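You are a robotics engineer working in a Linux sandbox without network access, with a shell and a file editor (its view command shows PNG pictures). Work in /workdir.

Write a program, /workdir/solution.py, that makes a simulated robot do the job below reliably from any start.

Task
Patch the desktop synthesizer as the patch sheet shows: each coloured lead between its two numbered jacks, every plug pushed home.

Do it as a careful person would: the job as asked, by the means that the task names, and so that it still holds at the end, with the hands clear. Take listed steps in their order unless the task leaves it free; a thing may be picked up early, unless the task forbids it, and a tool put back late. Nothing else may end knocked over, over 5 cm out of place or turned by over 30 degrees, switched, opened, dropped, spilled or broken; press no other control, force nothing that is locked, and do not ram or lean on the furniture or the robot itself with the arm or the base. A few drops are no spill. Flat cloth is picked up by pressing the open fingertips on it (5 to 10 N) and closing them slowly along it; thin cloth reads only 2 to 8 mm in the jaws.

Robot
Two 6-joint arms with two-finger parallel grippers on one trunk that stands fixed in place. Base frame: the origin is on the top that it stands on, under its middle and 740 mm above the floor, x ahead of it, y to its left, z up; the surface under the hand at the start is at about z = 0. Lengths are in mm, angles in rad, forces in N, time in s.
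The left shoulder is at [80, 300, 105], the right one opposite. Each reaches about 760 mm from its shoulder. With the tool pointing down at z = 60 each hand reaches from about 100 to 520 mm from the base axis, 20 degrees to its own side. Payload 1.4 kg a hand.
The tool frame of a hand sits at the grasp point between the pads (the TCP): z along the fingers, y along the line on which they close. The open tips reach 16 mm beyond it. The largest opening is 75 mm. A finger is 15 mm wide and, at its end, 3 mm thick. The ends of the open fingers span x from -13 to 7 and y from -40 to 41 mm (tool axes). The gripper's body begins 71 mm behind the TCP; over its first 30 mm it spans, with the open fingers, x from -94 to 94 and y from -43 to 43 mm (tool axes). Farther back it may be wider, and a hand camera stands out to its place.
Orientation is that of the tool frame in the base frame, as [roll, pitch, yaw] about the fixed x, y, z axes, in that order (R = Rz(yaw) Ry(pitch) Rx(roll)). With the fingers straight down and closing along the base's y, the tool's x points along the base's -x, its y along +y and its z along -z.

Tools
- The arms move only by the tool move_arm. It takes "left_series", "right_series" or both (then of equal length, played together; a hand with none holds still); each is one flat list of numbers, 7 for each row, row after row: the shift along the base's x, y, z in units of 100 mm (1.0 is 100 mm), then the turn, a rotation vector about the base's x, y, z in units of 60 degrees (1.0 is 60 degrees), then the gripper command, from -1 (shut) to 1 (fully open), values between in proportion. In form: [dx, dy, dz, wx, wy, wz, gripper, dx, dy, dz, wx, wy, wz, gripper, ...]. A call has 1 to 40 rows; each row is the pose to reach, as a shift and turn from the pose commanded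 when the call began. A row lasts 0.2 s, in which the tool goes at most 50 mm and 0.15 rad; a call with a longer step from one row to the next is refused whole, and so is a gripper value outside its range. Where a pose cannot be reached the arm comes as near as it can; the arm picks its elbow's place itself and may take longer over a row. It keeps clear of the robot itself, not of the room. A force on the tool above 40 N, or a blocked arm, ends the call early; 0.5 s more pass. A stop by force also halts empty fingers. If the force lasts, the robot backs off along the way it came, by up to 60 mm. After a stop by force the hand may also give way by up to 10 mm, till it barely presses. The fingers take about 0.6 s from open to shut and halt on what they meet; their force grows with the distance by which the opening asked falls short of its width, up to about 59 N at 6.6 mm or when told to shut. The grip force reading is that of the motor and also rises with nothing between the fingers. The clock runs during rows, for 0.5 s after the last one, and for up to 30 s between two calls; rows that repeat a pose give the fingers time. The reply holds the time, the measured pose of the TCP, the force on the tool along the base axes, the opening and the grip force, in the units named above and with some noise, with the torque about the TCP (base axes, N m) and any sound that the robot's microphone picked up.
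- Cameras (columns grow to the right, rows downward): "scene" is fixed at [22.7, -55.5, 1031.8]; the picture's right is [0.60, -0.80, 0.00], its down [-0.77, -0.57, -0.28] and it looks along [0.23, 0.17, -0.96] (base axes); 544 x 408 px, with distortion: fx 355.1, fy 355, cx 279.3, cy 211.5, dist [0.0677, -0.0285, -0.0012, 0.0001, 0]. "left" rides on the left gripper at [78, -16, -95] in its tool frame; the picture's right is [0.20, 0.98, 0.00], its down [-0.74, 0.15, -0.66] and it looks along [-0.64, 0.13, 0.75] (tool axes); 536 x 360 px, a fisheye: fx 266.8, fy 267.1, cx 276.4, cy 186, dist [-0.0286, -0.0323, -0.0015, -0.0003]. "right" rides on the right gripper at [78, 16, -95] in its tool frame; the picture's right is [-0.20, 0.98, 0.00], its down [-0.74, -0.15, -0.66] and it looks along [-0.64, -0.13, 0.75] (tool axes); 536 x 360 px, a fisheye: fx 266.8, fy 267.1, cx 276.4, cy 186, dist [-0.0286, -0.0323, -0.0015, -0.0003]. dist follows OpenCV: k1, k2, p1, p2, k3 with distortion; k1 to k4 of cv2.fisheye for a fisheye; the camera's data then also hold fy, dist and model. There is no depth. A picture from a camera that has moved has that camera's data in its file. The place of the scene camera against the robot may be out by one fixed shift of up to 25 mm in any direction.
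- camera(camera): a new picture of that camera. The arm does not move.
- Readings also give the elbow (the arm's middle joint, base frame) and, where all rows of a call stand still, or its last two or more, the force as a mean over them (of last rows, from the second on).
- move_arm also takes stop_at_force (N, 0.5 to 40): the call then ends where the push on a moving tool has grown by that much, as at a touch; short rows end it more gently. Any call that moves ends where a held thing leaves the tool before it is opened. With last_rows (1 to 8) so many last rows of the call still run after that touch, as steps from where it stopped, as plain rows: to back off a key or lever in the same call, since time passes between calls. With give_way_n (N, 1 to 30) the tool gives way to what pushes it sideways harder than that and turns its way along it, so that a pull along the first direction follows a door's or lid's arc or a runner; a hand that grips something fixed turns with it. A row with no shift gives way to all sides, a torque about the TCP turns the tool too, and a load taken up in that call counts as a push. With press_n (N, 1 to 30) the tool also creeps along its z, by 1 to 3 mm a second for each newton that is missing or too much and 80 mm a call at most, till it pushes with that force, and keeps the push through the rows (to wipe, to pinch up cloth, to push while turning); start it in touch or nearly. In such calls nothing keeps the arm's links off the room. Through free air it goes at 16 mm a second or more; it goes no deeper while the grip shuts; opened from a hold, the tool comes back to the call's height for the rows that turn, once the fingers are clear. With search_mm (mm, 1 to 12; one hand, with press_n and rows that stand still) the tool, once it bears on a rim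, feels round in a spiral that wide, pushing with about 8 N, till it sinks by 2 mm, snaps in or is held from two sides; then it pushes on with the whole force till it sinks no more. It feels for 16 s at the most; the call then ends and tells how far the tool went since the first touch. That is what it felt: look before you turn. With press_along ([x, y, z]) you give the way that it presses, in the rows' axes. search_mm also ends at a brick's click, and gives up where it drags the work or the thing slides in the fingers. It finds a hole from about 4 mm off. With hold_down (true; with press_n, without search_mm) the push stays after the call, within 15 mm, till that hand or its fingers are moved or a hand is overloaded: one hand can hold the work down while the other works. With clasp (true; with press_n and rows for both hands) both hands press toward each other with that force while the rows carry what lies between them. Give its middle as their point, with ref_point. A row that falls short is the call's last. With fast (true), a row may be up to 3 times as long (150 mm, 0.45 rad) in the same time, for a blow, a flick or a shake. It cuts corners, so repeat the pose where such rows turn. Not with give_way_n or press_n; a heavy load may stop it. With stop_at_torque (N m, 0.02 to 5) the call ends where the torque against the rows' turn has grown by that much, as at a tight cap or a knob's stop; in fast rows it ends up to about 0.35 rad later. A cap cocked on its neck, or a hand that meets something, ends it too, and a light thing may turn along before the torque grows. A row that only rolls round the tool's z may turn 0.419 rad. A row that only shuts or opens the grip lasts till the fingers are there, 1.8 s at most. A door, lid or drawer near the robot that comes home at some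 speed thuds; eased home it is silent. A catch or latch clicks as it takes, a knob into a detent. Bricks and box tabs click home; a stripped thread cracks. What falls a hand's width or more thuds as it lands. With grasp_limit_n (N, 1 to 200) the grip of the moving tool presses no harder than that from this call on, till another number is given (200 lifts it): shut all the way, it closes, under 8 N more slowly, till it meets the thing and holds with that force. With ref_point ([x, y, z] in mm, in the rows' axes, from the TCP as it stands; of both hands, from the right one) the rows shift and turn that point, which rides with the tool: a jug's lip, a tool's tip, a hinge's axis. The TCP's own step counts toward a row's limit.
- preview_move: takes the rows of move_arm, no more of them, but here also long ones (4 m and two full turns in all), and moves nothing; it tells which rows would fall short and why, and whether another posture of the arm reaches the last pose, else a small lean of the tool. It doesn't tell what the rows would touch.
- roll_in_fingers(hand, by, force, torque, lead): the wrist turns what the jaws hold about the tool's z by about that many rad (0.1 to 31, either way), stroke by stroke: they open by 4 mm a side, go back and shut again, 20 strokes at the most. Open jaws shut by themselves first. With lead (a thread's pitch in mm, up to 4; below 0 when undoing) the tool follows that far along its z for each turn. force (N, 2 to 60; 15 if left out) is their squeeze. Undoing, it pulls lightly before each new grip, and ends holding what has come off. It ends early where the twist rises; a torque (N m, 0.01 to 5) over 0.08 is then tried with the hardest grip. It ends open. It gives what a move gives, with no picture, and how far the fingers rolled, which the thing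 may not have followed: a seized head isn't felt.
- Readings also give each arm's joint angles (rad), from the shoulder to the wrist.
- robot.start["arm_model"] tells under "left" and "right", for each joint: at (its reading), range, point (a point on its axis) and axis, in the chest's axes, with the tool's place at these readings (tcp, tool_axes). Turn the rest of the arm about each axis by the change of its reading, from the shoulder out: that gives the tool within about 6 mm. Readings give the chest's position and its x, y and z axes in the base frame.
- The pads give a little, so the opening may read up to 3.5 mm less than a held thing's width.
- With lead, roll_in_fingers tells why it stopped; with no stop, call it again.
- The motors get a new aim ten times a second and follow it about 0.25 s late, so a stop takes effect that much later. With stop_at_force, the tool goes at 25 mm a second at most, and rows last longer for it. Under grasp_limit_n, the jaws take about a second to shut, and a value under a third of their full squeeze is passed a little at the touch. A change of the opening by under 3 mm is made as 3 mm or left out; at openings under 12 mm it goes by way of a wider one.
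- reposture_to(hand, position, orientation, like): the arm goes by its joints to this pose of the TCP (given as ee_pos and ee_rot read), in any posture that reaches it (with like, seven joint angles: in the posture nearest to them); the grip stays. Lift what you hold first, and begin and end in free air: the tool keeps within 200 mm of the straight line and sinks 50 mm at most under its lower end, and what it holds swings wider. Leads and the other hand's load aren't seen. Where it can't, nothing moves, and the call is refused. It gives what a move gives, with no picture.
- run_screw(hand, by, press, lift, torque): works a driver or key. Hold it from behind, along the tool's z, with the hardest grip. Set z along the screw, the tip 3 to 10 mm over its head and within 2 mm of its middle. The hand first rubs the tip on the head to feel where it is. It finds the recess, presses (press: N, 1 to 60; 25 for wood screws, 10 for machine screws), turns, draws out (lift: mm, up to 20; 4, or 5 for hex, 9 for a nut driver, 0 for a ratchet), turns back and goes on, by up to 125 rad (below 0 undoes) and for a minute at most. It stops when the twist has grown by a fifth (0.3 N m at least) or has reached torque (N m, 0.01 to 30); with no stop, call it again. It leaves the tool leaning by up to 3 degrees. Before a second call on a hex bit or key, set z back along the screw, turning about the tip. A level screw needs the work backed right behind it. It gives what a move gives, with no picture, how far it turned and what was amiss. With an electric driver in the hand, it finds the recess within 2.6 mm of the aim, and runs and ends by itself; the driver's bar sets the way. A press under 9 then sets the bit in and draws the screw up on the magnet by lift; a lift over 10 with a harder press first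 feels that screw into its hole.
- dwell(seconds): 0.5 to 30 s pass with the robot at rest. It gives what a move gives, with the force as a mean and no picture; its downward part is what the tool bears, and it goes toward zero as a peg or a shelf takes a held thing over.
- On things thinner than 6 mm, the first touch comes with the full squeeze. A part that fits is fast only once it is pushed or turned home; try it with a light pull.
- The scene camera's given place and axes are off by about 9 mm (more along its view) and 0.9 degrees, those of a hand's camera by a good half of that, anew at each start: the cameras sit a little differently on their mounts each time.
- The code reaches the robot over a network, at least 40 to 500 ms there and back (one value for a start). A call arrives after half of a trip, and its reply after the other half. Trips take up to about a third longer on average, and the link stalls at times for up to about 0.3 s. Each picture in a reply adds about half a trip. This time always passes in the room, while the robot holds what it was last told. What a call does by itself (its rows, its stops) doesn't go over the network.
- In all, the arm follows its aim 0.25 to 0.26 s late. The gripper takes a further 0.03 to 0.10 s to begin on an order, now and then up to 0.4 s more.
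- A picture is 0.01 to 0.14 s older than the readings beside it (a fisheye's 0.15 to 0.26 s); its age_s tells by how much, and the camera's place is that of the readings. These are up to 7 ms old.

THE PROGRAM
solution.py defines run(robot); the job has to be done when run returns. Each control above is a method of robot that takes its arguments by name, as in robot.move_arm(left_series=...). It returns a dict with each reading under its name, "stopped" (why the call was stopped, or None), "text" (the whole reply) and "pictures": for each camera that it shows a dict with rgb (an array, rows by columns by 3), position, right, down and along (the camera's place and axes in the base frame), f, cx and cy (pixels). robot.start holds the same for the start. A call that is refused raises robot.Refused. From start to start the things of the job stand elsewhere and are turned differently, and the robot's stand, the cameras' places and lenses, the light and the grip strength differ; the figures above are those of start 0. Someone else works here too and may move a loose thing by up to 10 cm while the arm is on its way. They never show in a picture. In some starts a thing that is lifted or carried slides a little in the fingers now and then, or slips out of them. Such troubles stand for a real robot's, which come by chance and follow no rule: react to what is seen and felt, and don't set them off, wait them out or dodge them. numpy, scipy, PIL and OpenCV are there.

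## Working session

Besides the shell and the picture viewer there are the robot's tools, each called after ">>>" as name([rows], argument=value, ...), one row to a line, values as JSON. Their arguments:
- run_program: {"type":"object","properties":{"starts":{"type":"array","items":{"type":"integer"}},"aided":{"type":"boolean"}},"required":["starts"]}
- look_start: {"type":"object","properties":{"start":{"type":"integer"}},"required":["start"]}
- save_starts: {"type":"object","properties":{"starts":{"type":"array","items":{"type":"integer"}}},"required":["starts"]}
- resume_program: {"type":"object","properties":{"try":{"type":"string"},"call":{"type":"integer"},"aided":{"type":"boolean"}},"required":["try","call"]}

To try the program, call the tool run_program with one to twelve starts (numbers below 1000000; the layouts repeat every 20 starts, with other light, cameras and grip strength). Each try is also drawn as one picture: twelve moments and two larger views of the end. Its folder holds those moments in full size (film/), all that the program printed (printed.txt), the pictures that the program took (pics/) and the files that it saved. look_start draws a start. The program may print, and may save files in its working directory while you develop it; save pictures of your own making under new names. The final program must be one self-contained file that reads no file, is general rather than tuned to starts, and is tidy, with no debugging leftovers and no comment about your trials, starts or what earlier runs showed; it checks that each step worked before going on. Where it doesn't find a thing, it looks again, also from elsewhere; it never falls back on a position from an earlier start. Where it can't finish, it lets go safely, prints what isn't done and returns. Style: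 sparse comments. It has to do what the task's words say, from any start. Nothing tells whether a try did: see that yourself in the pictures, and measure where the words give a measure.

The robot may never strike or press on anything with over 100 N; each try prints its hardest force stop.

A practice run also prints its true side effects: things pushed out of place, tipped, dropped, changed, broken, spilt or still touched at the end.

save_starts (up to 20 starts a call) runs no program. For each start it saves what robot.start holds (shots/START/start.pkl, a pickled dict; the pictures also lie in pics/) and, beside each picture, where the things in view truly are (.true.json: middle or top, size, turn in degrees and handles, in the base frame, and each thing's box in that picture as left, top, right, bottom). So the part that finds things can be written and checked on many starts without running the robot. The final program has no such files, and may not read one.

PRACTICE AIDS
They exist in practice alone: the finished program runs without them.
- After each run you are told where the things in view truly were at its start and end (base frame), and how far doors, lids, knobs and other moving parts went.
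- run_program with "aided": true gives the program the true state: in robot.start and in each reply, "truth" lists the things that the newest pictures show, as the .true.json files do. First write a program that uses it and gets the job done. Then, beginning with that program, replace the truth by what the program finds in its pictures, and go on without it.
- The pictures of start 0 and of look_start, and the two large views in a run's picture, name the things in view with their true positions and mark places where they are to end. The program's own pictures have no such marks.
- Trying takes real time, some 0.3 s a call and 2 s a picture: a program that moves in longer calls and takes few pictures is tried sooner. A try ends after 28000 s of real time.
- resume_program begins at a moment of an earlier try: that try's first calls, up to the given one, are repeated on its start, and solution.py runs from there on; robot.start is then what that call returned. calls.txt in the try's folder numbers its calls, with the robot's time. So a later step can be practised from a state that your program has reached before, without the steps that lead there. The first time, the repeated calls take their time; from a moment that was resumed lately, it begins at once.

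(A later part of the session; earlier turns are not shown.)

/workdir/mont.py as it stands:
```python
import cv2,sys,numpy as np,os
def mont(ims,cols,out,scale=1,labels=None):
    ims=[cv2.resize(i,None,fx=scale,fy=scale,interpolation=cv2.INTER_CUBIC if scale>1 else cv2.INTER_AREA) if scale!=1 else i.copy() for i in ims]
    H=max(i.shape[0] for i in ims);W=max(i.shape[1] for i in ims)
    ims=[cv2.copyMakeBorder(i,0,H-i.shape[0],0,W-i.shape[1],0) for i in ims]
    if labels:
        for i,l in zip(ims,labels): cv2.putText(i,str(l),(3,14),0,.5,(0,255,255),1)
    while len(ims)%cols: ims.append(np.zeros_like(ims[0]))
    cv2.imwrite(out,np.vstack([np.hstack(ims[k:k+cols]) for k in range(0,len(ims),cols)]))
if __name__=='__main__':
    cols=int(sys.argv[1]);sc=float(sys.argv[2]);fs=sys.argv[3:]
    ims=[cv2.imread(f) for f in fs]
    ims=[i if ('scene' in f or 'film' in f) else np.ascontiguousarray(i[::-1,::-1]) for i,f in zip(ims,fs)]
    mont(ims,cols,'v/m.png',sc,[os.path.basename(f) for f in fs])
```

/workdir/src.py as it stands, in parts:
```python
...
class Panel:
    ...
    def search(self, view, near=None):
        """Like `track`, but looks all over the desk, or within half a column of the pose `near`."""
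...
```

>>> run_program(starts=[0,8,13,3], aided=true)

```text
start 0: the program ran to its end; ended at 270 s after 208 calls; force stops 0; side effects: none; picture: runs/016_start0/film.png
truly, at the start (base frame, mm): red patch lead middle [424.0, 465.0, 11.0]; red patch plug middle [260.0, 475.0, 15.0], turned 90.0 degrees; red patch plug middle [335.0, 449.0, 15.0], turned 90.0 degrees; yellow patch lead middle [424.0, 407.0, 11.0]; yellow patch plug middle [260.0, 417.0, 15.0], turned 90.0 degrees; yellow patch plug middle [335.0, 391.0, 15.0], turned 90.0 degrees; green patch lead middle [424.0, 349.0, 11.0]; green patch plug middle [260.0, 359.0, 15.0], turned 90.0 degrees; green patch plug middle [335.0, 333.0, 15.0], turned 90.0 degrees; blue patch lead middle [424.0, 291.0, 11.0]; blue patch plug middle [260.0, 301.0, 15.0], turned 90.0 degrees; blue patch plug middle [335.0, 275.0, 15.0], turned 90.0 degrees; orange patch lead middle [424.0, -195.0, 11.0]; orange patch plug middle [260.0, -185.0, 15.0], turned 90.0 degrees; orange patch plug middle [335.0, -211.0, 15.0], turned 90.0 degrees; purple patch lead middle [424.0, -265.0, 11.0]
truly, at the end (base frame, mm): red patch lead middle [424.0, 465.0, 11.0]; red patch plug middle [335.0, 449.0, 15.0], turned 90.0 degrees; yellow patch lead middle [424.0, 407.0, 11.0]; yellow patch plug middle [260.0, 417.0, 15.0], turned 90.0 degrees; yellow patch plug middle [335.0, 391.0, 15.0], turned 90.0 degrees; green patch lead middle [403.0, 243.0, 27.0]; green patch plug middle [263.0, 354.0, 15.0], turned 50.0 degrees; green patch plug middle [323.0, 167.0, 58.0], turned 107.0 degrees; blue patch lead middle [377.0, 160.0, 52.0]; blue patch plug middle [262.0, 294.0, 24.0], turned 47.0 degrees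; blue patch plug middle [273.0, 77.0, 57.0], turned 100.0 degrees; orange patch lead middle [389.0, -91.0, 87.0]; orange patch plug middle [260.0, -175.0, 18.0], turned 102.0 degrees; orange patch plug middle [347.0, -54.0, 77.0], turned 81.0 degrees; purple patch lead middle [369.0, -104.0, 70.0]; purple patch plug middle [256.0, -224.0, 15.0], turned -47.0 degrees
[115] IN blue 12 False
[164] IN orange 7 False
[212] IN green 10 False
[266] IN purple 15 False

start 8: the program ran to its end; ended at 276 s after 199 calls; force stops 1, the hardest at 40 N; side effects: none; picture: runs/016_start8/film.png
truly, at the start (base frame, mm): red patch lead middle [374.0, 415.0, 11.0]; red patch plug middle [210.0, 425.0, 15.0], turned 90.0 degrees; red patch plug middle [285.0, 399.0, 15.0], turned 90.0 degrees; yellow patch lead middle [374.0, 357.0, 11.0]; yellow patch plug middle [210.0, 367.0, 15.0], turned 90.0 degrees; yellow patch plug middle [285.0, 341.0, 15.0], turned 90.0 degrees; green patch lead middle [374.0, 299.0, 11.0]; green patch plug middle [210.0, 309.0, 15.0], turned 90.0 degrees; green patch plug middle [285.0, 283.0, 15.0], turned 90.0 degrees; blue patch lead middle [374.0, 241.0, 11.0]; blue patch plug middle [210.0, 251.0, 15.0], turned 90.0 degrees; blue patch plug middle [285.0, 225.0, 15.0], turned 90.0 degrees; orange patch lead middle [374.0, -245.0, 11.0]; orange patch plug middle [210.0, -235.0, 15.0], turned 90.0 degrees; orange patch plug middle [285.0, -261.0, 15.0], turned 90.0 degrees; purple patch lead middle [374.0, -315.0, 11.0]
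truly, at the end (base frame, mm): red patch lead middle [374.0, 415.0, 11.0]; red patch plug middle [210.0, 425.0, 15.0], turned 90.0 degrees; red patch plug middle [285.0, 399.0, 15.0], turned 90.0 degrees; yellow patch lead middle [374.0, 357.0, 11.0]; yellow patch plug middle [210.0, 367.0, 15.0], turned 90.0 degrees; yellow patch plug middle [285.0, 341.0, 15.0], turned 90.0 degrees; green patch lead middle [307.0, 165.0, 87.0]; green patch plug middle [212.0, 301.0, 15.0], turned 35.0 degrees; green patch plug middle [246.0, 108.0, 77.0], turned 82.0 degrees; blue patch lead middle [348.0, 105.0, 51.0]; blue patch plug middle [218.0, 240.0, 25.0], turned 43.0 degrees; blue patch plug middle [272.0, 9.0, 57.0], turned 91.0 degrees; orange patch lead middle [367.0, -175.0, 27.0]; orange patch plug middle [204.0, -223.0, 15.0], turned -79.0 degrees; orange patch plug middle [287.0, -117.0, 57.0], turned 88.0 degrees; purple patch lead middle [323.0, -153.0, 58.0]
[116] IN blue 12 False
[166] IN orange 7 False
[216] IN green 10 False
[271] IN purple 15 False

start 13: the program ran to its end; ended at 298 s after 192 calls; force stops 0; side effects: none; picture: runs/016_start13/film.png
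truly, at the start (base frame, mm): red patch lead middle [374.0, 515.0, 11.0]; red patch plug middle [210.0, 525.0, 15.0], turned 90.0 degrees; red patch plug middle [285.0, 499.0, 15.0], turned 90.0 degrees; yellow patch lead middle [374.0, 457.0, 11.0]; yellow patch plug middle [210.0, 467.0, 15.0], turned 90.0 degrees; yellow patch plug middle [285.0, 441.0, 15.0], turned 90.0 degrees; green patch lead middle [374.0, 399.0, 11.0]; green patch plug middle [210.0, 409.0, 15.0], turned 90.0 degrees; green patch plug middle [285.0, 383.0, 15.0], turned 90.0 degrees; blue patch lead middle [374.0, 341.0, 11.0]; blue patch plug middle [210.0, 351.0, 15.0], turned 90.0 degrees; blue patch plug middle [285.0, 325.0, 15.0], turned 90.0 degrees; orange patch lead middle [370.0, -170.0, 11.0]; orange patch plug middle [206.0, -162.0, 15.0], turned 91.0 degrees; orange patch plug middle [281.0, -187.0, 15.0], turned 91.0 degrees; purple patch lead middle [371.0, -240.0, 11.0]
truly, at the end (base frame, mm): red patch lead middle [374.0, 515.0, 11.0]; red patch plug middle [210.0, 525.0, 15.0], turned 90.0 degrees; red patch plug middle [285.0, 499.0, 15.0], turned 90.0 degrees; yellow patch lead middle [374.0, 457.0, 11.0]; yellow patch plug middle [210.0, 467.0, 15.0], turned 90.0 degrees; yellow patch plug middle [285.0, 441.0, 15.0], turned 90.0 degrees; green patch lead middle [323.0, 356.0, 11.0]; green patch plug middle [188.0, 406.0, 15.0], turned 93.0 degrees; green patch plug middle [220.0, 377.0, 15.0], turned 64.0 degrees; blue patch lead middle [330.0, 211.0, 52.0]; blue patch plug middle [213.0, 344.0, 23.0], turned 45.0 degrees; blue patch plug middle [228.0, 130.0, 57.0], turned 100.0 degrees; orange patch lead middle [363.0, -76.0, 27.0]; orange patch plug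 middle [205.0, -146.0, 15.0], turned -64.0 degrees; orange patch plug middle [285.0, -19.0, 57.0], turned 96.0 degrees; purple patch lead middle [315.0, -58.0, 84.0]
[126] IN blue 12 False
[187] IN orange 7 False
[229] SETBACK green 10 no socket
[293] IN purple 15 False

start 3: the program ran to its end; ended at 297 s after 192 calls; force stops 0; side effects: none; picture: runs/016_start3/film.png
truly, at the start (base frame, mm): red patch lead middle [374.0, 365.0, 11.0]; red patch plug middle [210.0, 375.0, 15.0], turned 90.0 degrees; red patch plug middle [285.0, 349.0, 15.0], turned 90.0 degrees; yellow patch lead middle [374.0, 307.0, 11.0]; yellow patch plug middle [210.0, 317.0, 15.0], turned 90.0 degrees; yellow patch plug middle [285.0, 291.0, 15.0], turned 90.0 degrees; green patch lead middle [374.0, 249.0, 11.0]; green patch plug middle [210.0, 259.0, 15.0], turned 90.0 degrees; green patch plug middle [285.0, 233.0, 15.0], turned 90.0 degrees; blue patch lead middle [374.0, 191.0, 11.0]; blue patch plug middle [210.0, 201.0, 15.0], turned 90.0 degrees; blue patch plug middle [285.0, 175.0, 15.0], turned 90.0 degrees; orange patch lead middle [374.0, -295.0, 11.0]; orange patch plug middle [210.0, -285.0, 15.0], turned 90.0 degrees; orange patch plug middle [285.0, -311.0, 15.0], turned 90.0 degrees; purple patch lead middle [374.0, -365.0, 11.0]
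truly, at the end (base frame, mm): red patch lead middle [374.0, 365.0, 11.0]; red patch plug middle [285.0, 349.0, 15.0], turned 90.0 degrees; yellow patch lead middle [374.0, 307.0, 11.0]; yellow patch plug middle [210.0, 317.0, 15.0], turned 90.0 degrees; yellow patch plug middle [285.0, 291.0, 15.0], turned 90.0 degrees; green patch lead middle [328.0, 122.0, 47.0]; green patch plug middle [207.0, 249.0, 15.0], turned 43.0 degrees; green patch plug middle [230.0, 60.0, 57.0], turned 89.0 degrees; blue patch lead middle [331.0, 72.0, 53.0]; blue patch plug middle [207.0, 199.0, 19.0], turned 57.0 degrees; blue patch plug middle [231.0, -15.0, 57.0], turned 95.0 degrees; orange patch lead middle [323.0, -263.0, 27.0]; orange patch plug middle [176.0, -294.0, 15.0], turned 118.0 degrees; orange patch plug middle [233.0, -313.0, 16.0], turned 120.0 degrees; purple patch lead middle [330.0, -227.0, 55.0]; purple patch plug middle [214.0, -348.0, 15.0], turned -54.0 degrees
[124] IN blue 12 False
[170] SETBACK orange 7 no socket
[234] IN green 10 False
[292] IN purple 15 False
```

```bash
cd /workdir; grep -h -E "PARAMS|held slant|touch|landed|arc |push (3|18|34) " runs/016_start0/log.txt runs/016_start8/log.txt| grep -v pic | cut -c1-130; python sh.py 016_start0 6 2 crop=200,110,340,310 nomark land arc let
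```

```text
[60.5] PARAMS (0.3490658503988659, 6, 4)
[71.5]    held slant 56.48 side 1.31 reach 19.20 pad [-0.5 -0.3 10. ] tip [40.5  0.9 37.1] score 2.30
[75.2]    held slant 60.05 side 0.17 reach 19.58 pad [-0.9  0.  10.7] tip [42.   0.2 35.5] score 2.62
[82.5] touch [ 1.3  0.1 -3.1] [-0.1  1.2  0.5]
[83.9] landed blue 12 [-3.4  2.1 -3.4] [ 3.4 -1.8  4.4] px [ 4.1 -9. ]
[92.7] touch [ 1.1  1.  -3.7] [-1.4  1.7 -0.2]
[94.1] landed blue 12 [ 0.7  2.4 -3.1] [ 4.6 -2.1  4.3] px [ 4.6 -2.6]
[94.1] arc 44.14 [ 0.7 -0.1  0.7] 43.08
[97.3] arc pad [-10.9  12.3  26.8] [ 3.4 -2.8  1.3]
[99.5] arc pad [-8.6  5.4 28.2] [ 2.5 -2.4  0.3]
[102.1]    push 3 [ -9.8   5.4 -26.1] [-1.4  0.6 10.5]
[105.7]    push 18 [ -8.5   4.8 -41. ] [ 1.7 -3.3 15.4]
[110.6]    push 34 [-12.4   8.  -49.5] [ 0.8 -1.5 22.7]
[119.8] PARAMS (0.4886921905584123, 3, 4)
[131.0]    held slant 66.20 side -0.68 reach 17.08 pad [-1.  -0.  11.1] tip [42.1 -0.6 30.1] score 2.22
[134.6]    held slant 69.40 side -0.95 reach 17.51 pad [-0.6  0.2 10.3] tip [43.9 -0.6 27. ] score 2.35
[140.2] touch [ 3.2 -1.2 -0.8] [-0.2  1.5  1.9]
[141.6] landed orange 7 [ 1.9 -0.5 -0.7] [4.3 2.7 4.1] px [-0.9  1.6]
[141.6] arc 45.01 [0.7 0.1 0.7] 43.75
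[145.3] arc pad [21.   3.8 39.4] [6.5 3.2 4.4]
[147.5] arc pad [13.5  2.5 42.8] [4.6 1.7 4. ]
[150.1]    push 3 [16.5  3.6 -5.3] [ 1.7 -1.9  6.4]
[153.7]    push 18 [ 13.9   1.1 -14.6] [ 1.  -0.2 20.6]
[158.6]    push 34 [ 10.1   2.  -21.5] [ 2.6 -1.  37.8]
[168.3] PARAMS (0.3490658503988659, 10, 6)
[180.1]    held slant 69.68 side 1.10 reach 19.50 pad [-1.2 -0.1 11.8] tip [45.2  0.9 29. ] score 2.17
[183.6]    held slant 67.43 side 0.36 reach 20.05 pad [-0.6  0.1 10.4] tip [45.6  0.4 29.6] score 2.69
[188.5] touch [ 2.6  1.2 -3.2] [-1.8  0.6  0.7]
[189.9] landed green 10 [ 1.8  0.3 -2.9] [ 5.3 -1.7  4.5] px [ 0.2 -0.5]
[189.9] arc 46.34 [ 0.8 -0.1  0.6] 53.18
[193.2] arc pad [24.7 -3.6 39.4] [ 9.  -2.5  4.7]
[195.4] arc pad [16.7 -2.1 44.2] [ 5.4 -1.5  5.4]
[198.5]    push 3 [22.3 -1.9 -6.8] [0.5 1.3 6.6]
[202.1]    push 18 [ 18.5  -1.8 -14.4] [ 3.9  0.4 21.8]
[207.0]    push 34 [ 21.8  -2.8 -20.5] [ 2.   1.9 34.9]
[216.1] PARAMS (0.3490658503988659, 3, 3)
[227.3]    held slant 64.19 side -1.28 reach 17.36 pad [-1.4 -0.3 11.8] tip [41.2 -1.3 32.5] score 2.20
[231.0]    held slant 63.02 side -0.89 reach 17.99 pad [-0.5  0.3 10. ] tip [42.3 -0.4 31.8] score 2.63
[235.7] touch [ 1.4 -1.8 -2.8] [-2.6 -2.8 -0.7]
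[237.2] landed purple 15 [-2.1 -2.3 -3.3] [2.8 2.3 2.5] px [-4.5 -7. ]
[242.7] touch [ 2.4  0.4 -3.8] [-2.3 -2.1  0.4]
[244.2] landed purple 15 [ 1.6  1.4 -3.3] [4.2 2.9 4.2] px [ 2.7 -1.7]
[244.2] arc 43.86 [0.7 0.2 0.7] 48.63
[247.3] arc pad [-0.1 -5.6 29.2] [3.6 2.6 0.2]
[249.4] arc pad [-4.8 -4.8 29.8] [2.4 2.9 1.2]
[252.0]    push 3 [ -8.3  -5.5 -25.4] [-0.9  0.8  8. ]
[255.6]    push 18 [-17.2  -4.8 -39.3] [-2.3 -1.7 13. ]
[260.6]    push 34 [-20.8  -7.1 -48.4] [ 1.5  2.3 25.1]
[68.8] PARAMS (0.3490658503988659, 10, 6)
[80.4]    held slant 55.95 side 0.80 reach 17.21 pad [-0.9 -0.3 10.7] tip [38.2  0.4 37.1] score 2.05
[84.3]    held slant 58.57 side 1.35 reach 17.21 pad [-0.5 -0.4 10. ] tip [39.8  0.7 34.7] score 2.49
[91.4] touch [ 1.7 -0.9 -2.2] [0.2 2.  2.7]
[92.8] landed blue 12 [ 1.9 -0.5 -1.7] [ 6.1 -3.8  7.6] px [-0.9  0.9]
[92.8] arc 44.03 [ 0.6 -0.2  0.7] 43.26
[96.4] arc pad [18.8 -7.2 39.7] [ 7.3 -2.9  5.5]
[98.7] arc pad [13.7 -5.  42.6] [ 5.4 -2.5  6.9]
[101.5]    push 3 [18.7 -6.2 -5.2] [-0.4  2.7  5.1]
[105.3]    push 18 [ 16.6  -3.6 -12. ] [ 3.8  0.3 20.8]
[110.5]    push 34 [ 36.7  -7.1 -42.8] [ 8.9 -2.7 19.4]
[120.6] PARAMS (0.3490658503988659, 3, 3)
[132.8]    held slant 57.91 side 0.30 reach 18.48 pad [-0.8  0.4 10.4] tip [40.3  0.7 36.2] score 1.94
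[136.5]    held slant 60.34 side -0.28 reach 18.93 pad [-0.7  0.1 10.4] tip [41.8 -0.1 34.6] score 2.06
[141.7] touch [ 1.6 -0.7 -2.4] [-1.2 -1.4  0.3]
[143.2] landed orange 7 [ 1.5 -0.7 -2. ] [4.2 2.  5.4] px [-1.2  0. ]
[143.2] arc 45.18 [0.7 0.1 0.7] 43.81
[146.6] arc pad [-2.  -6.4 31.2] [2.8 2.8 0.3]
[149.0] arc pad [-6.5 -5.8 33.3] [2.9 1.1 1.9]
[151.8]    push 3 [ -7.   -7.9 -21.7] [ 0.   1.6 10.6]
[155.7]    push 18 [ -2.5  -6.5 -43.5] [2.  0.3 9. ]
[160.9]    push 34 [ -6.5  -8.9 -48.7] [ 3.9 -0.3 21.8]
[170.2] PARAMS (0.3490658503988659, 6, 4)
[182.2]    held slant 57.24 side 0.01 reach 18.31 pad [-0.7  0.  10.4] tip [39.9  0.  36.5] score 2.05
[185.8]    held slant 61.02 side 0.13 reach 18.56 pad [-0.8 -0.  10.5] tip [41.7  0.1 34. ] score 2.37
[191.9] touch [ 2.2 -0.8 -3.4] [-2.   3.  -0.2]
[193.4] landed green 10 [ 2.9  0.1 -4.1] [ 5.  -1.9  4. ] px [ 0.2 -0.5]
[193.4] arc 44.31 [ 0.7 -0.2  0.7] 48.21
[196.9] arc pad [17.4 -4.9 39.8] [ 4.3 -0.6  3.6]
[199.3] arc pad [ 4.4 -1.1 38.9] [ 2.9 -1.9  3.8]
[202.2]    push 3 [  6.8  -0.5 -11.2] [-1.2  0.1 11.7]
[206.1]    push 18 [  3.3   0.7 -16.7] [ 0.4  0.8 24.2]
[211.0]    push 34 [  7.1  -1.4 -10.6] [-0.8  0.8  6.8]
[220.8] PARAMS (0.4886921905584123, 3, 4)
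[232.7]    held slant 58.66 side -1.38 reach 19.52 pad [-0.9 -0.  10.6] tip [41.4 -1.2 36.4] score 1.73
[236.8]    held slant 58.95 side -0.28 reach 20.33 pad [-0.4  0.1  9.9] tip [42.7 -0.2 35.9] score 2.19
[246.6] touch [ 2.1 -2.  -2.5] [-2.5 -3.3  0.4]
[248.1] landed purple 15 [ 1.2 -1.  -1.7] [ 2.8 -0.1  3.4] px [-2.1 -0.6]
[248.1] arc 46.21 [0.6 0.1 0.8] 35.17
[251.6] arc pad [ -5.1 -13.1  28.8] [3.7 2.7 1.3]
[253.9] arc pad [-7.8 -8.5 30.8] [2. 1. 1.]
[256.8]    push 3 [ -5.4  -7.1 -32.6] [-2.3  0.1  7. ]
[260.6]    push 18 [ -9.6  -7.3 -43.4] [ 2.1  3.5 11.8]
[265.8]    push 34 [-14.6 -12.5 -49.8] [ 0.9  1.4 20.8]
```

View /workdir/v/m.png

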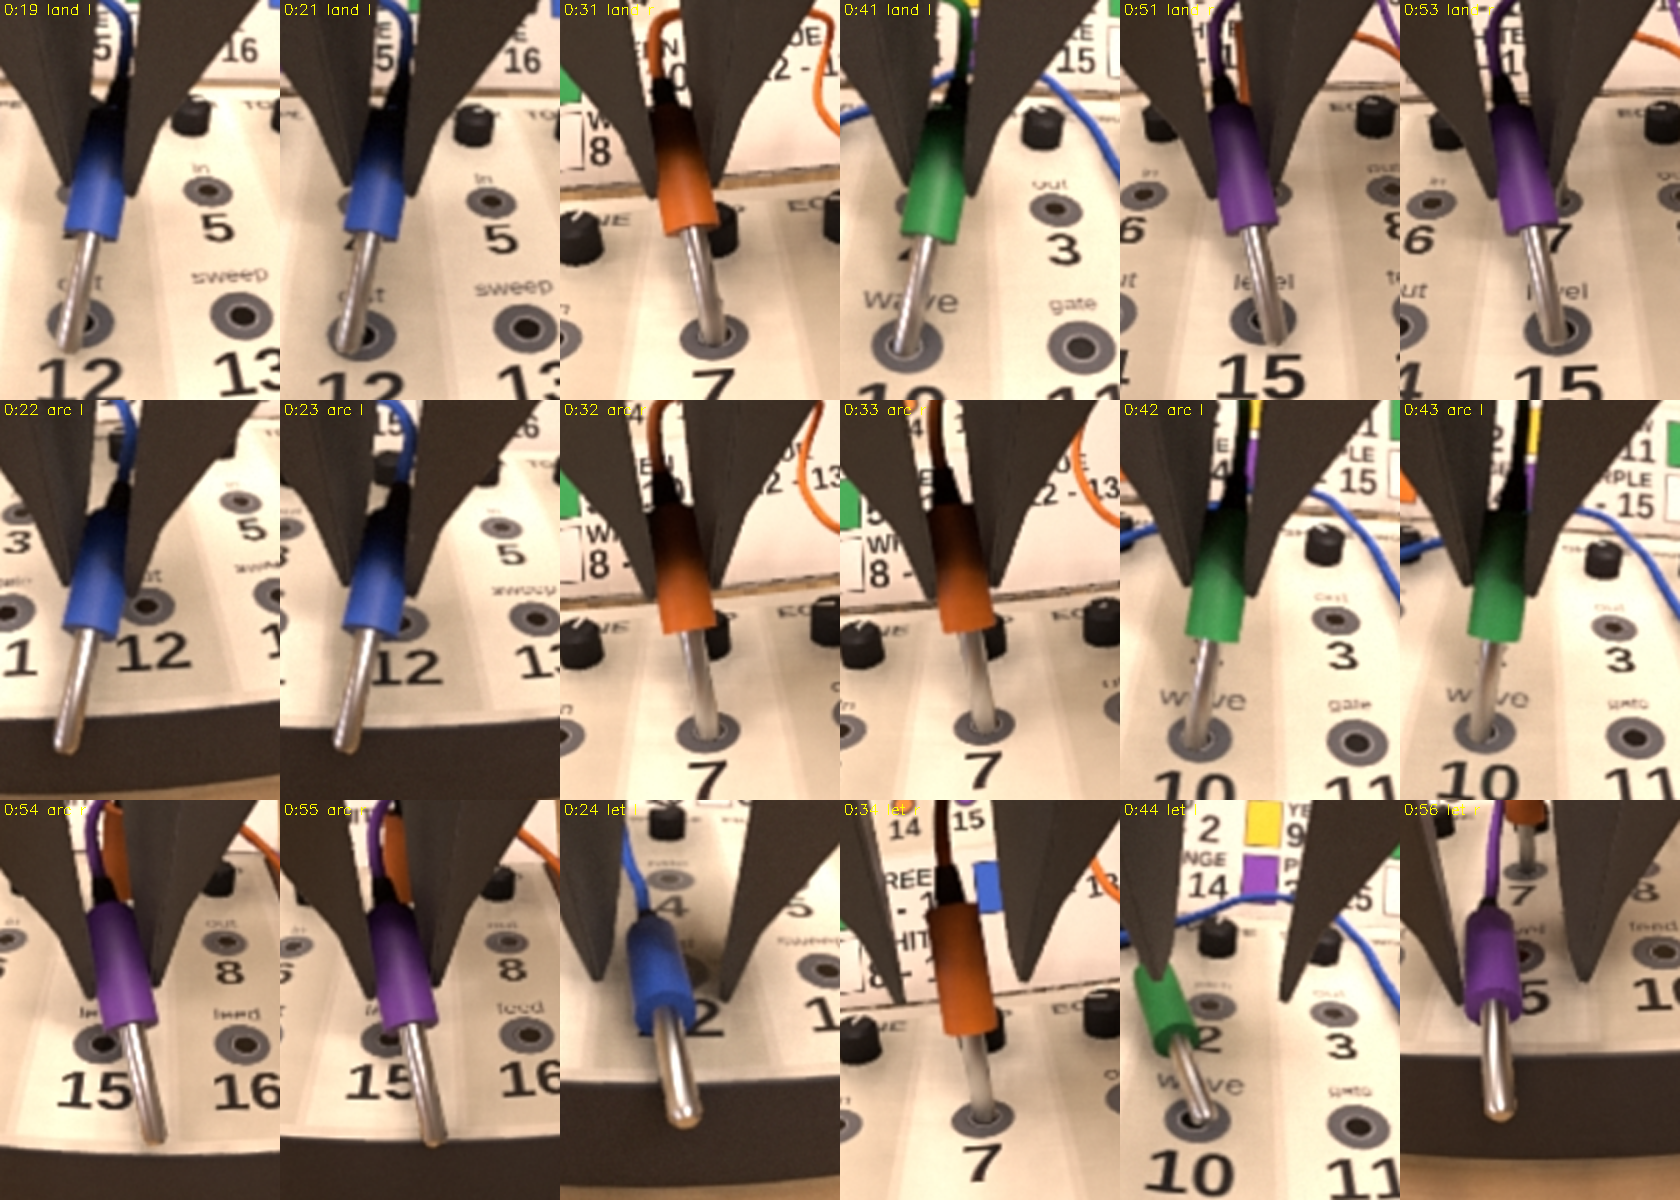

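```bash
cd /workdir; awk '/PARAMS/{c++} c==3' runs/016_start8/log.txt | grep -v -E "track|plug green|pic|truth" | sed -n '3,45p' | cut -c1-150; python sh.py 016_start8 8 3 crop=225,215,295,305 nomark hover land arc
```

```text
[171.9] PICK green 10 [ 24.  282.6 -35.3] 2
[174.8]    mv l [291.7 287.4  59.3] lag [ 0.4  0.5 -0.5  0.7 -0.5  0.2] F [-4.3  0.1 -0.3] w 30.10
[174.8]    near [281.5 285.7  12.5] [-1.  0. -0.] 2.33 cross [281.3 285.6  13.6] 1.18
[176.9]    mv l [287.9 286.1  40.3] lag [ 0.4  0.7  0.3 -0.2  0.2 -0.1] F [0.1 0.6 1.9] w 30.10
[178.8]    mv l [287.4 285.2  24.7] lag [ 0.2  0.9  0.9 -1.3 -0.3  0.3] F [1.4 0.2 4.3] w 30.10
[178.8]    down 4 [-0.5 -0.1  0.4]
[180.5]    mv l [287.4 284.2  24.7] lag [ 0.1  0.9  0.9 -1.3 -0.1  0.3] F [0.3 0.4 3.8] w 12.90
[182.2]    mv l [290.  284.3  62.4] lag [ 0.2 -1.3  0.   0.4 -0.   0.1] F [-0.5 -0.5 -1.9] w 12.60
[182.2]    held slant 57.24 side 0.01 reach 18.31 pad [-0.7  0.  10.4] tip [39.9  0.  36.5] score 2.05
[185.8]    mv l [261.6 100.2 115.5] lag [-0.3  0.4  0.6 -0.9 -0.1 -0.5] F [-0.7 -1.3  2.9] w 12.60
[185.8]    held slant 61.02 side 0.13 reach 18.56 pad [-0.8 -0.  10.5] tip [41.7  0.1 34. ] score 2.37
[187.9]    mv l [257.3 103.7 103.3] lag [ 0.2 -0.7  0.5 -0.7  0.6 -0. ] F [ 1.3 -2.6  0.9] w 12.60
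[189.3]    mv l [259.7 103.  103.1] lag [ 0.1 -0.2 -0.  -0.8  0.4  0. ] F [-1.1  0.7 -0.3] w 12.60
[190.2]    mv l [260.  101.9 103.3] lag [-0.  -0.  -0.  -0.6  0.1 -0.1] F [-0.2  0.6 -0.2] w 12.60
[190.2]    miss [0.2 0.5] 2
[191.9]    mv l [260.8 101.4  90.6] lag [ 0.   0.6 -0.   0.  -0.1 -0.1] F [-2.   3.  -0.2] w 12.60
[191.9] touch [ 2.2 -0.8 -3.4] [-2.   3.  -0.2]
[193.4]    mv l [258.9 101.6  89.3] lag [ 0.6  0.   1.8  3.1 -1.4  0.4] F [ 5.  -1.9  4. ] w 12.60
[193.4] landed green 10 [ 2.9  0.1 -4.1] [ 5.  -1.9  4. ] px [ 0.2 -0.5]
[193.4] arc 44.31 [ 0.7 -0.2  0.7] 48.21
[195.0]    mv l [258.9 101.6  89.3] lag [ 0.6  0.   1.8  3.1 -1.4  0.4] F [ 4.9 -0.6  4.9] w 13.30
[196.9]    mv l [244.3 106.   98.3] lag [ 0.5  0.4  1.4  4.9 -1.9  0.3] F [ 4.3 -0.6  3.6] w 13.60
[196.9] arc pad [17.4 -4.9 39.8] [ 4.3 -0.6  3.6]
[199.3]    mv l [233.3 109.1  98.1] lag [ 0.7 -0.2  1.5  1.2 -0.6  0.3] F [ 2.9 -1.9  3.8] w 13.60
[199.3] arc pad [ 4.4 -1.1 38.9] [ 2.9 -1.9  3.8]
[200.9]    mv l [233.2 108.7  98.1] lag [ 0.4 -0.   1.3  1.5 -0.8  0.3] F [ 3.8 -2.   4.2] w 12.60
[202.2]    mv l [234.1 110.1  96.5] lag [-0.2  1.9  2.  -0.2 -1.7  0.1] F [-1.2  0.1 11.7] w 12.60
[202.2]    push 3 [  6.8  -0.5 -11.2] [-1.2  0.1 11.7]
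[203.5]    mv l [234.1 109.8  96.2] lag [ 0.1  2.8  3.3  0.6 -1.5  0.8] F [-1.4  0.8 16.3] w 12.60
[203.5]    push 8 [  6.4  -1.1 -11.5] [-1.4  0.8 16.3]
[204.8]    mv l [232.1 108.7  94.9] lag [ 0.3  3.4  4.3  1.6 -1.7  0.7] F [ 0.5  1.4 21.1] w 12.60
[204.8]    push 13 [  4.2  -2.1 -12.9] [ 0.5  1.4 21.1]
[206.1]    mv l [231.6 110.9  91.2] lag [-0.   4.   5.1  2.5 -2.   0.7] F [ 0.4  0.8 24.2] w 12.60
[206.1]    push 18 [  3.3   0.7 -16.7] [ 0.4  0.8 24.2]
[207.3]    mv l [230.1 110.6  90.3] lag [ 0.3  5.2  6.1  2.9 -2.1  0.7] F [-2.2  3.8 29.7] w 12.60
[207.3]    push 22 [  2.   -0.  -17.6] [-2.2  3.8 29.7]
[208.7]    mv l [230.8 112.   89.7] lag [ 0.2  6.   7.   3.5 -2.3  0.8] F [-4.2  3.  33.2] w 12.60
[208.7]    push 26 [  2.6   1.5 -18.2] [-4.2  3.  33.2]
[209.9]    mv l [229.6 111.2  89.7] lag [ 0.5  6.7  7.9  4.2 -2.4  0.7] F [-2.8  2.5 37.2] w 12.60
[209.9]    push 30 [  1.2   0.6 -18.3] [-2.8  2.5 37.2]
[211.0]    mv l [234.1 109.9  97.1] lag [ 0.6  8.1  9.6  5.  -3.4  0.8] F [-0.8  0.8  6.8] w 12.60 stops so far: 1, the hardest at 40 N stopped in row
[211.0]    push 34 [  7.1  -1.4 -10.6] [-0.8  0.8  6.8]
[212.0]    mv l [234.  109.5  97.1] lag [ 0.1 -0.  -0.  -0.2  0.2  0. ] F [0.3 0.8 4.6] w 12.60 stops so far: 1, the hardest at 40 N
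```

View /workdir/v/m.png

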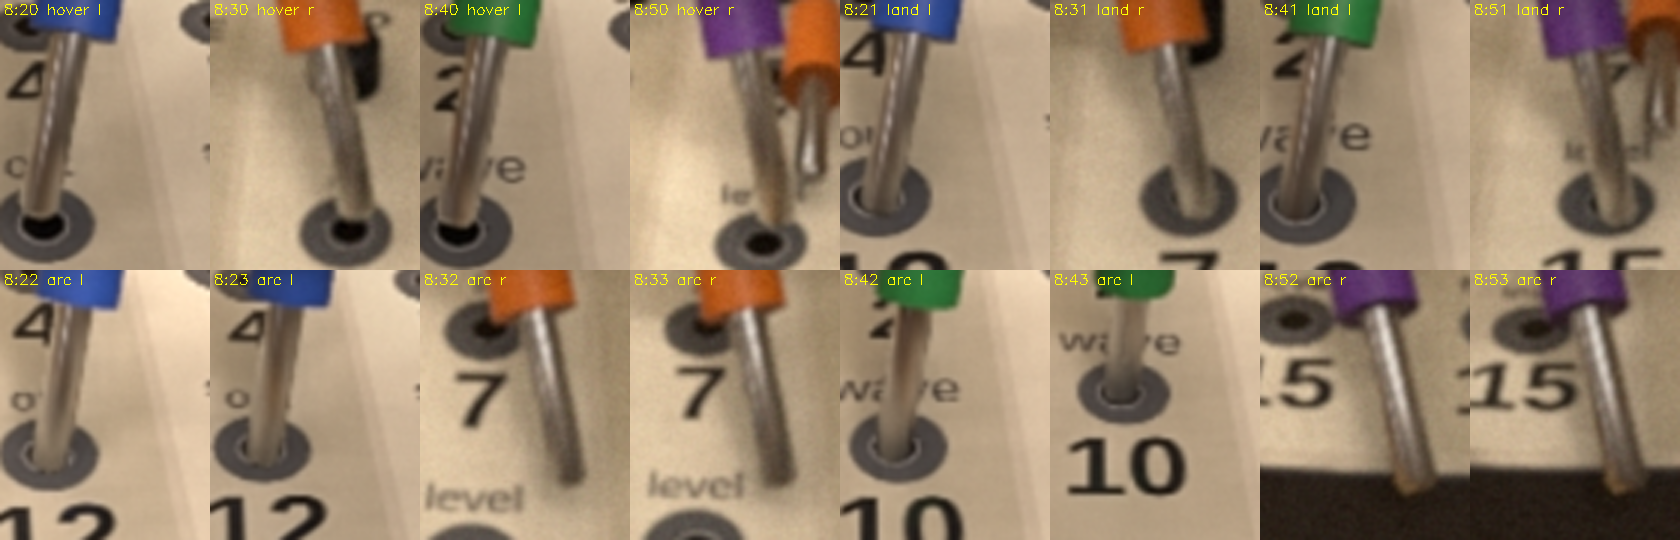

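```bash
cd /workdir; python - <<'E'
import re,glob
for rd in sorted(glob.glob('runs/014*')):
    cur='';snap=False
    for l in open(rd+'/log.txt'):
        m=re.search(r'held slant (\S+)',l)
        if m: s=float(m[1])
        if 'snap' in l and 'mv' in l: snap=True
        m=re.search(r'landed (\S+ \d+) \[(.*?)\]',l)
        if m: cur=f'{m[1]} s{s:.0f} L{float(m[2].split()[2]):.0f}'; snap=False
        m=re.search(r'push \d+ \[(.*?)\] \[(.*?)\]',l)
        if m:
            p=list(map(float,m[1].split())); f=list(map(float,m[2].split())); cur+=f' {p[2]:.0f}/{f[2]:.0f}'+('*' if snap else ''); last=p,f
        if ' IN ' in l: print(rd[-2:],cur,' xy',last[0][:2])
E
```

```text
t0 blue 12 s9 L-9 -12/7 -19/13 -22/19 -32/21*  xy [-1.9, -0.7]
t0 orange 7 s14 L-10 -14/5 -20/15 -22/18 -33/20*  xy [-2.9, 0.2]
t0 green 10 s13 L-8 -11/8 -18/14 -19/21 -25/23 -36/26*  xy [-4.7, 2.9]
t0 purple 15 s13 L-9 -13/6 -20/13 -31/12*  xy [-0.9, -1.3]
t0 yellow 9 s14 L-8 -12/8 -17/11 -21/18 -26/24 -36/25*  xy [-6.3, 1.5]
t0 yellow 11 s11 L-8 -11/7 -16/14 -17/21 -21/24 -24/29 -26/33 -30/4*  xy [-2.1, -0.7]
t0 white 8 s22 L-9 -9/10 -10/16 -11/21 -16/24 -18/28 -19/34 -9/6 -20/37  xy [-7.3, -0.6]
t0 white 16 s16 L-7 -8/11 -8/18 -10/20 -14/24 -14/30 -15/36 -8/4 -8/5  xy [-0.3, -0.5]
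t0 red 1 s14 L-9 -13/7 -19/11 -22/20 -32/21*  xy [-1.2, 0.2]
t0 red 2 s8 L-8 -14/5 -19/13 -30/15*  xy [-0.8, 1.4]
10 orange 7 s4 L-8 -16/3 -20/15 -30/15*  xy [-0.2, -1.1]
10 green 10 s13 L-10 -18/7 -21/16 -31/14*  xy [-1.1, 0.1]
10 green 5 s26 L-9 -10/9 -13/12 -16/16 -19/20 -24/26 -43/27*  xy [-6.3, 7.5]
10 purple 15 s13 L-8 -13/7 -17/14 -22/21 -32/20*  xy [-1.6, -2.0]
10 purple 3 s11 L-10 -12/8 -16/14 -20/16 -32/20*  xy [1.6, -0.4]
13 blue 12 s4 L-10 -18/6 -27/10 -31/19*  xy [0.5, 1.0]
13 orange 7 s14 L-9 -13/8 -20/10 -32/14*  xy [-1.7, -1.3]
13 green 10 s7 L-8 -15/6 -19/16 -27/16 -32/23*  xy [-1.1, 1.6]
13 purple 15 s11 L-9 -12/8 -18/14 -20/20 -23/24 -27/28 -28/31 -30/4*  xy [-1.6, -1.1]
13 yellow 9 s12 L-8 -12/8 -18/16 -22/20 -32/20*  xy [-2.4, 1.6]
13 red 1 s11 L-8 -12/9 -17/12 -20/22 -31/20*  xy [-1.3, 2.3]
13 red 2 s13 L-8 -12/7 -18/13 -21/20 -32/22*  xy [-0.8, 1.1]
13 white 8 s14 L-10 -16/4 -20/16 -21/20 -29/21 -33/26 -38/26*  xy [-4.2, -5.0]
t3 blue 13 s14 L-9 -17/5 -20/16 -31/13*  xy [-1.7, 0.2]
t3 orange 7 s3 L-11 -15/7 -20/13 -22/20 -24/24 -34/22*  xy [1.2, -1.2]
t3 green 10 s11 L-10 -18/6 -21/16 -31/16*  xy [-1.1, 1.4]
t3 purple 15 s10 L-8 -11/10 -15/14 -16/22 -21/26 -22/32 -23/35 -36/30*  xy [-2.1, -3.4]
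t3 yellow 9 s13 L-8 -12/8 -18/13 -20/19 -28/20 -33/25 -37/26*  xy [-4.2, 4.2]
t3 white 8 s5 L-9 -12/8 -12/17 -13/22 -15/26 -18/28 -19/32 -19/38 -14/3  xy [1.8, 0.3]
t3 red 1 s12 L-9 -12/8 -18/13 -22/21 -31/21*  xy [-2.0, 1.2]
t3 red 2 s12 L-10 -13/8 -19/10 -22/20 -30/20 -32/26 -39/27*  xy [-2.9, 3.7]
t5 blue 12 s8 L-9 -14/5 -21/13 -32/16*  xy [-1.1, -0.2]
t5 orange 7 s7 L-9 -16/4 -20/12 -31/14*  xy [0.2, -2.0]
t5 green 10 s14 L-9 -12/8 -19/15 -21/21 -32/20*  xy [-4.5, 0.4]
t5 purple 15 s3 L-9 -18/6 -21/16 -31/17*  xy [-0.1, -1.2]
t8 blue 12 s10 L-9 -12/8 -19/10 -30/9 -32/21*  xy [-1.4, 0.7]
t8 white 16 s12 L-9 -9/12 -10/17 -12/24 -15/27 -15/33 -15/35 -37/24*  xy [-0.4, -3.7]
t8 orange 7 s10 L-8 -16/5 -19/15 -30/16*  xy [-1.4, -1.2]
t8 green 10 s13 L-8 -13/6 -18/13 -30/14*  xy [-1.8, 0.7]
t8 purple 15 s12 L-10 -16/6 -20/16 -22/20 -32/21*  xy [-1.6, -0.9]
t8 yellow 9 s11 L-7 -10/9 -14/14 -16/22 -21/25 -35/23*  xy [-3.9, 2.3]
t8 red 1 s16 L-9 -17/7 -19/16 -27/17 -31/24 -34/25 -36/23*  xy [-3.4, 1.9]
t8 red 2 s12 L-9 -17/6 -21/12 -31/17*  xy [-0.4, -0.1]
```

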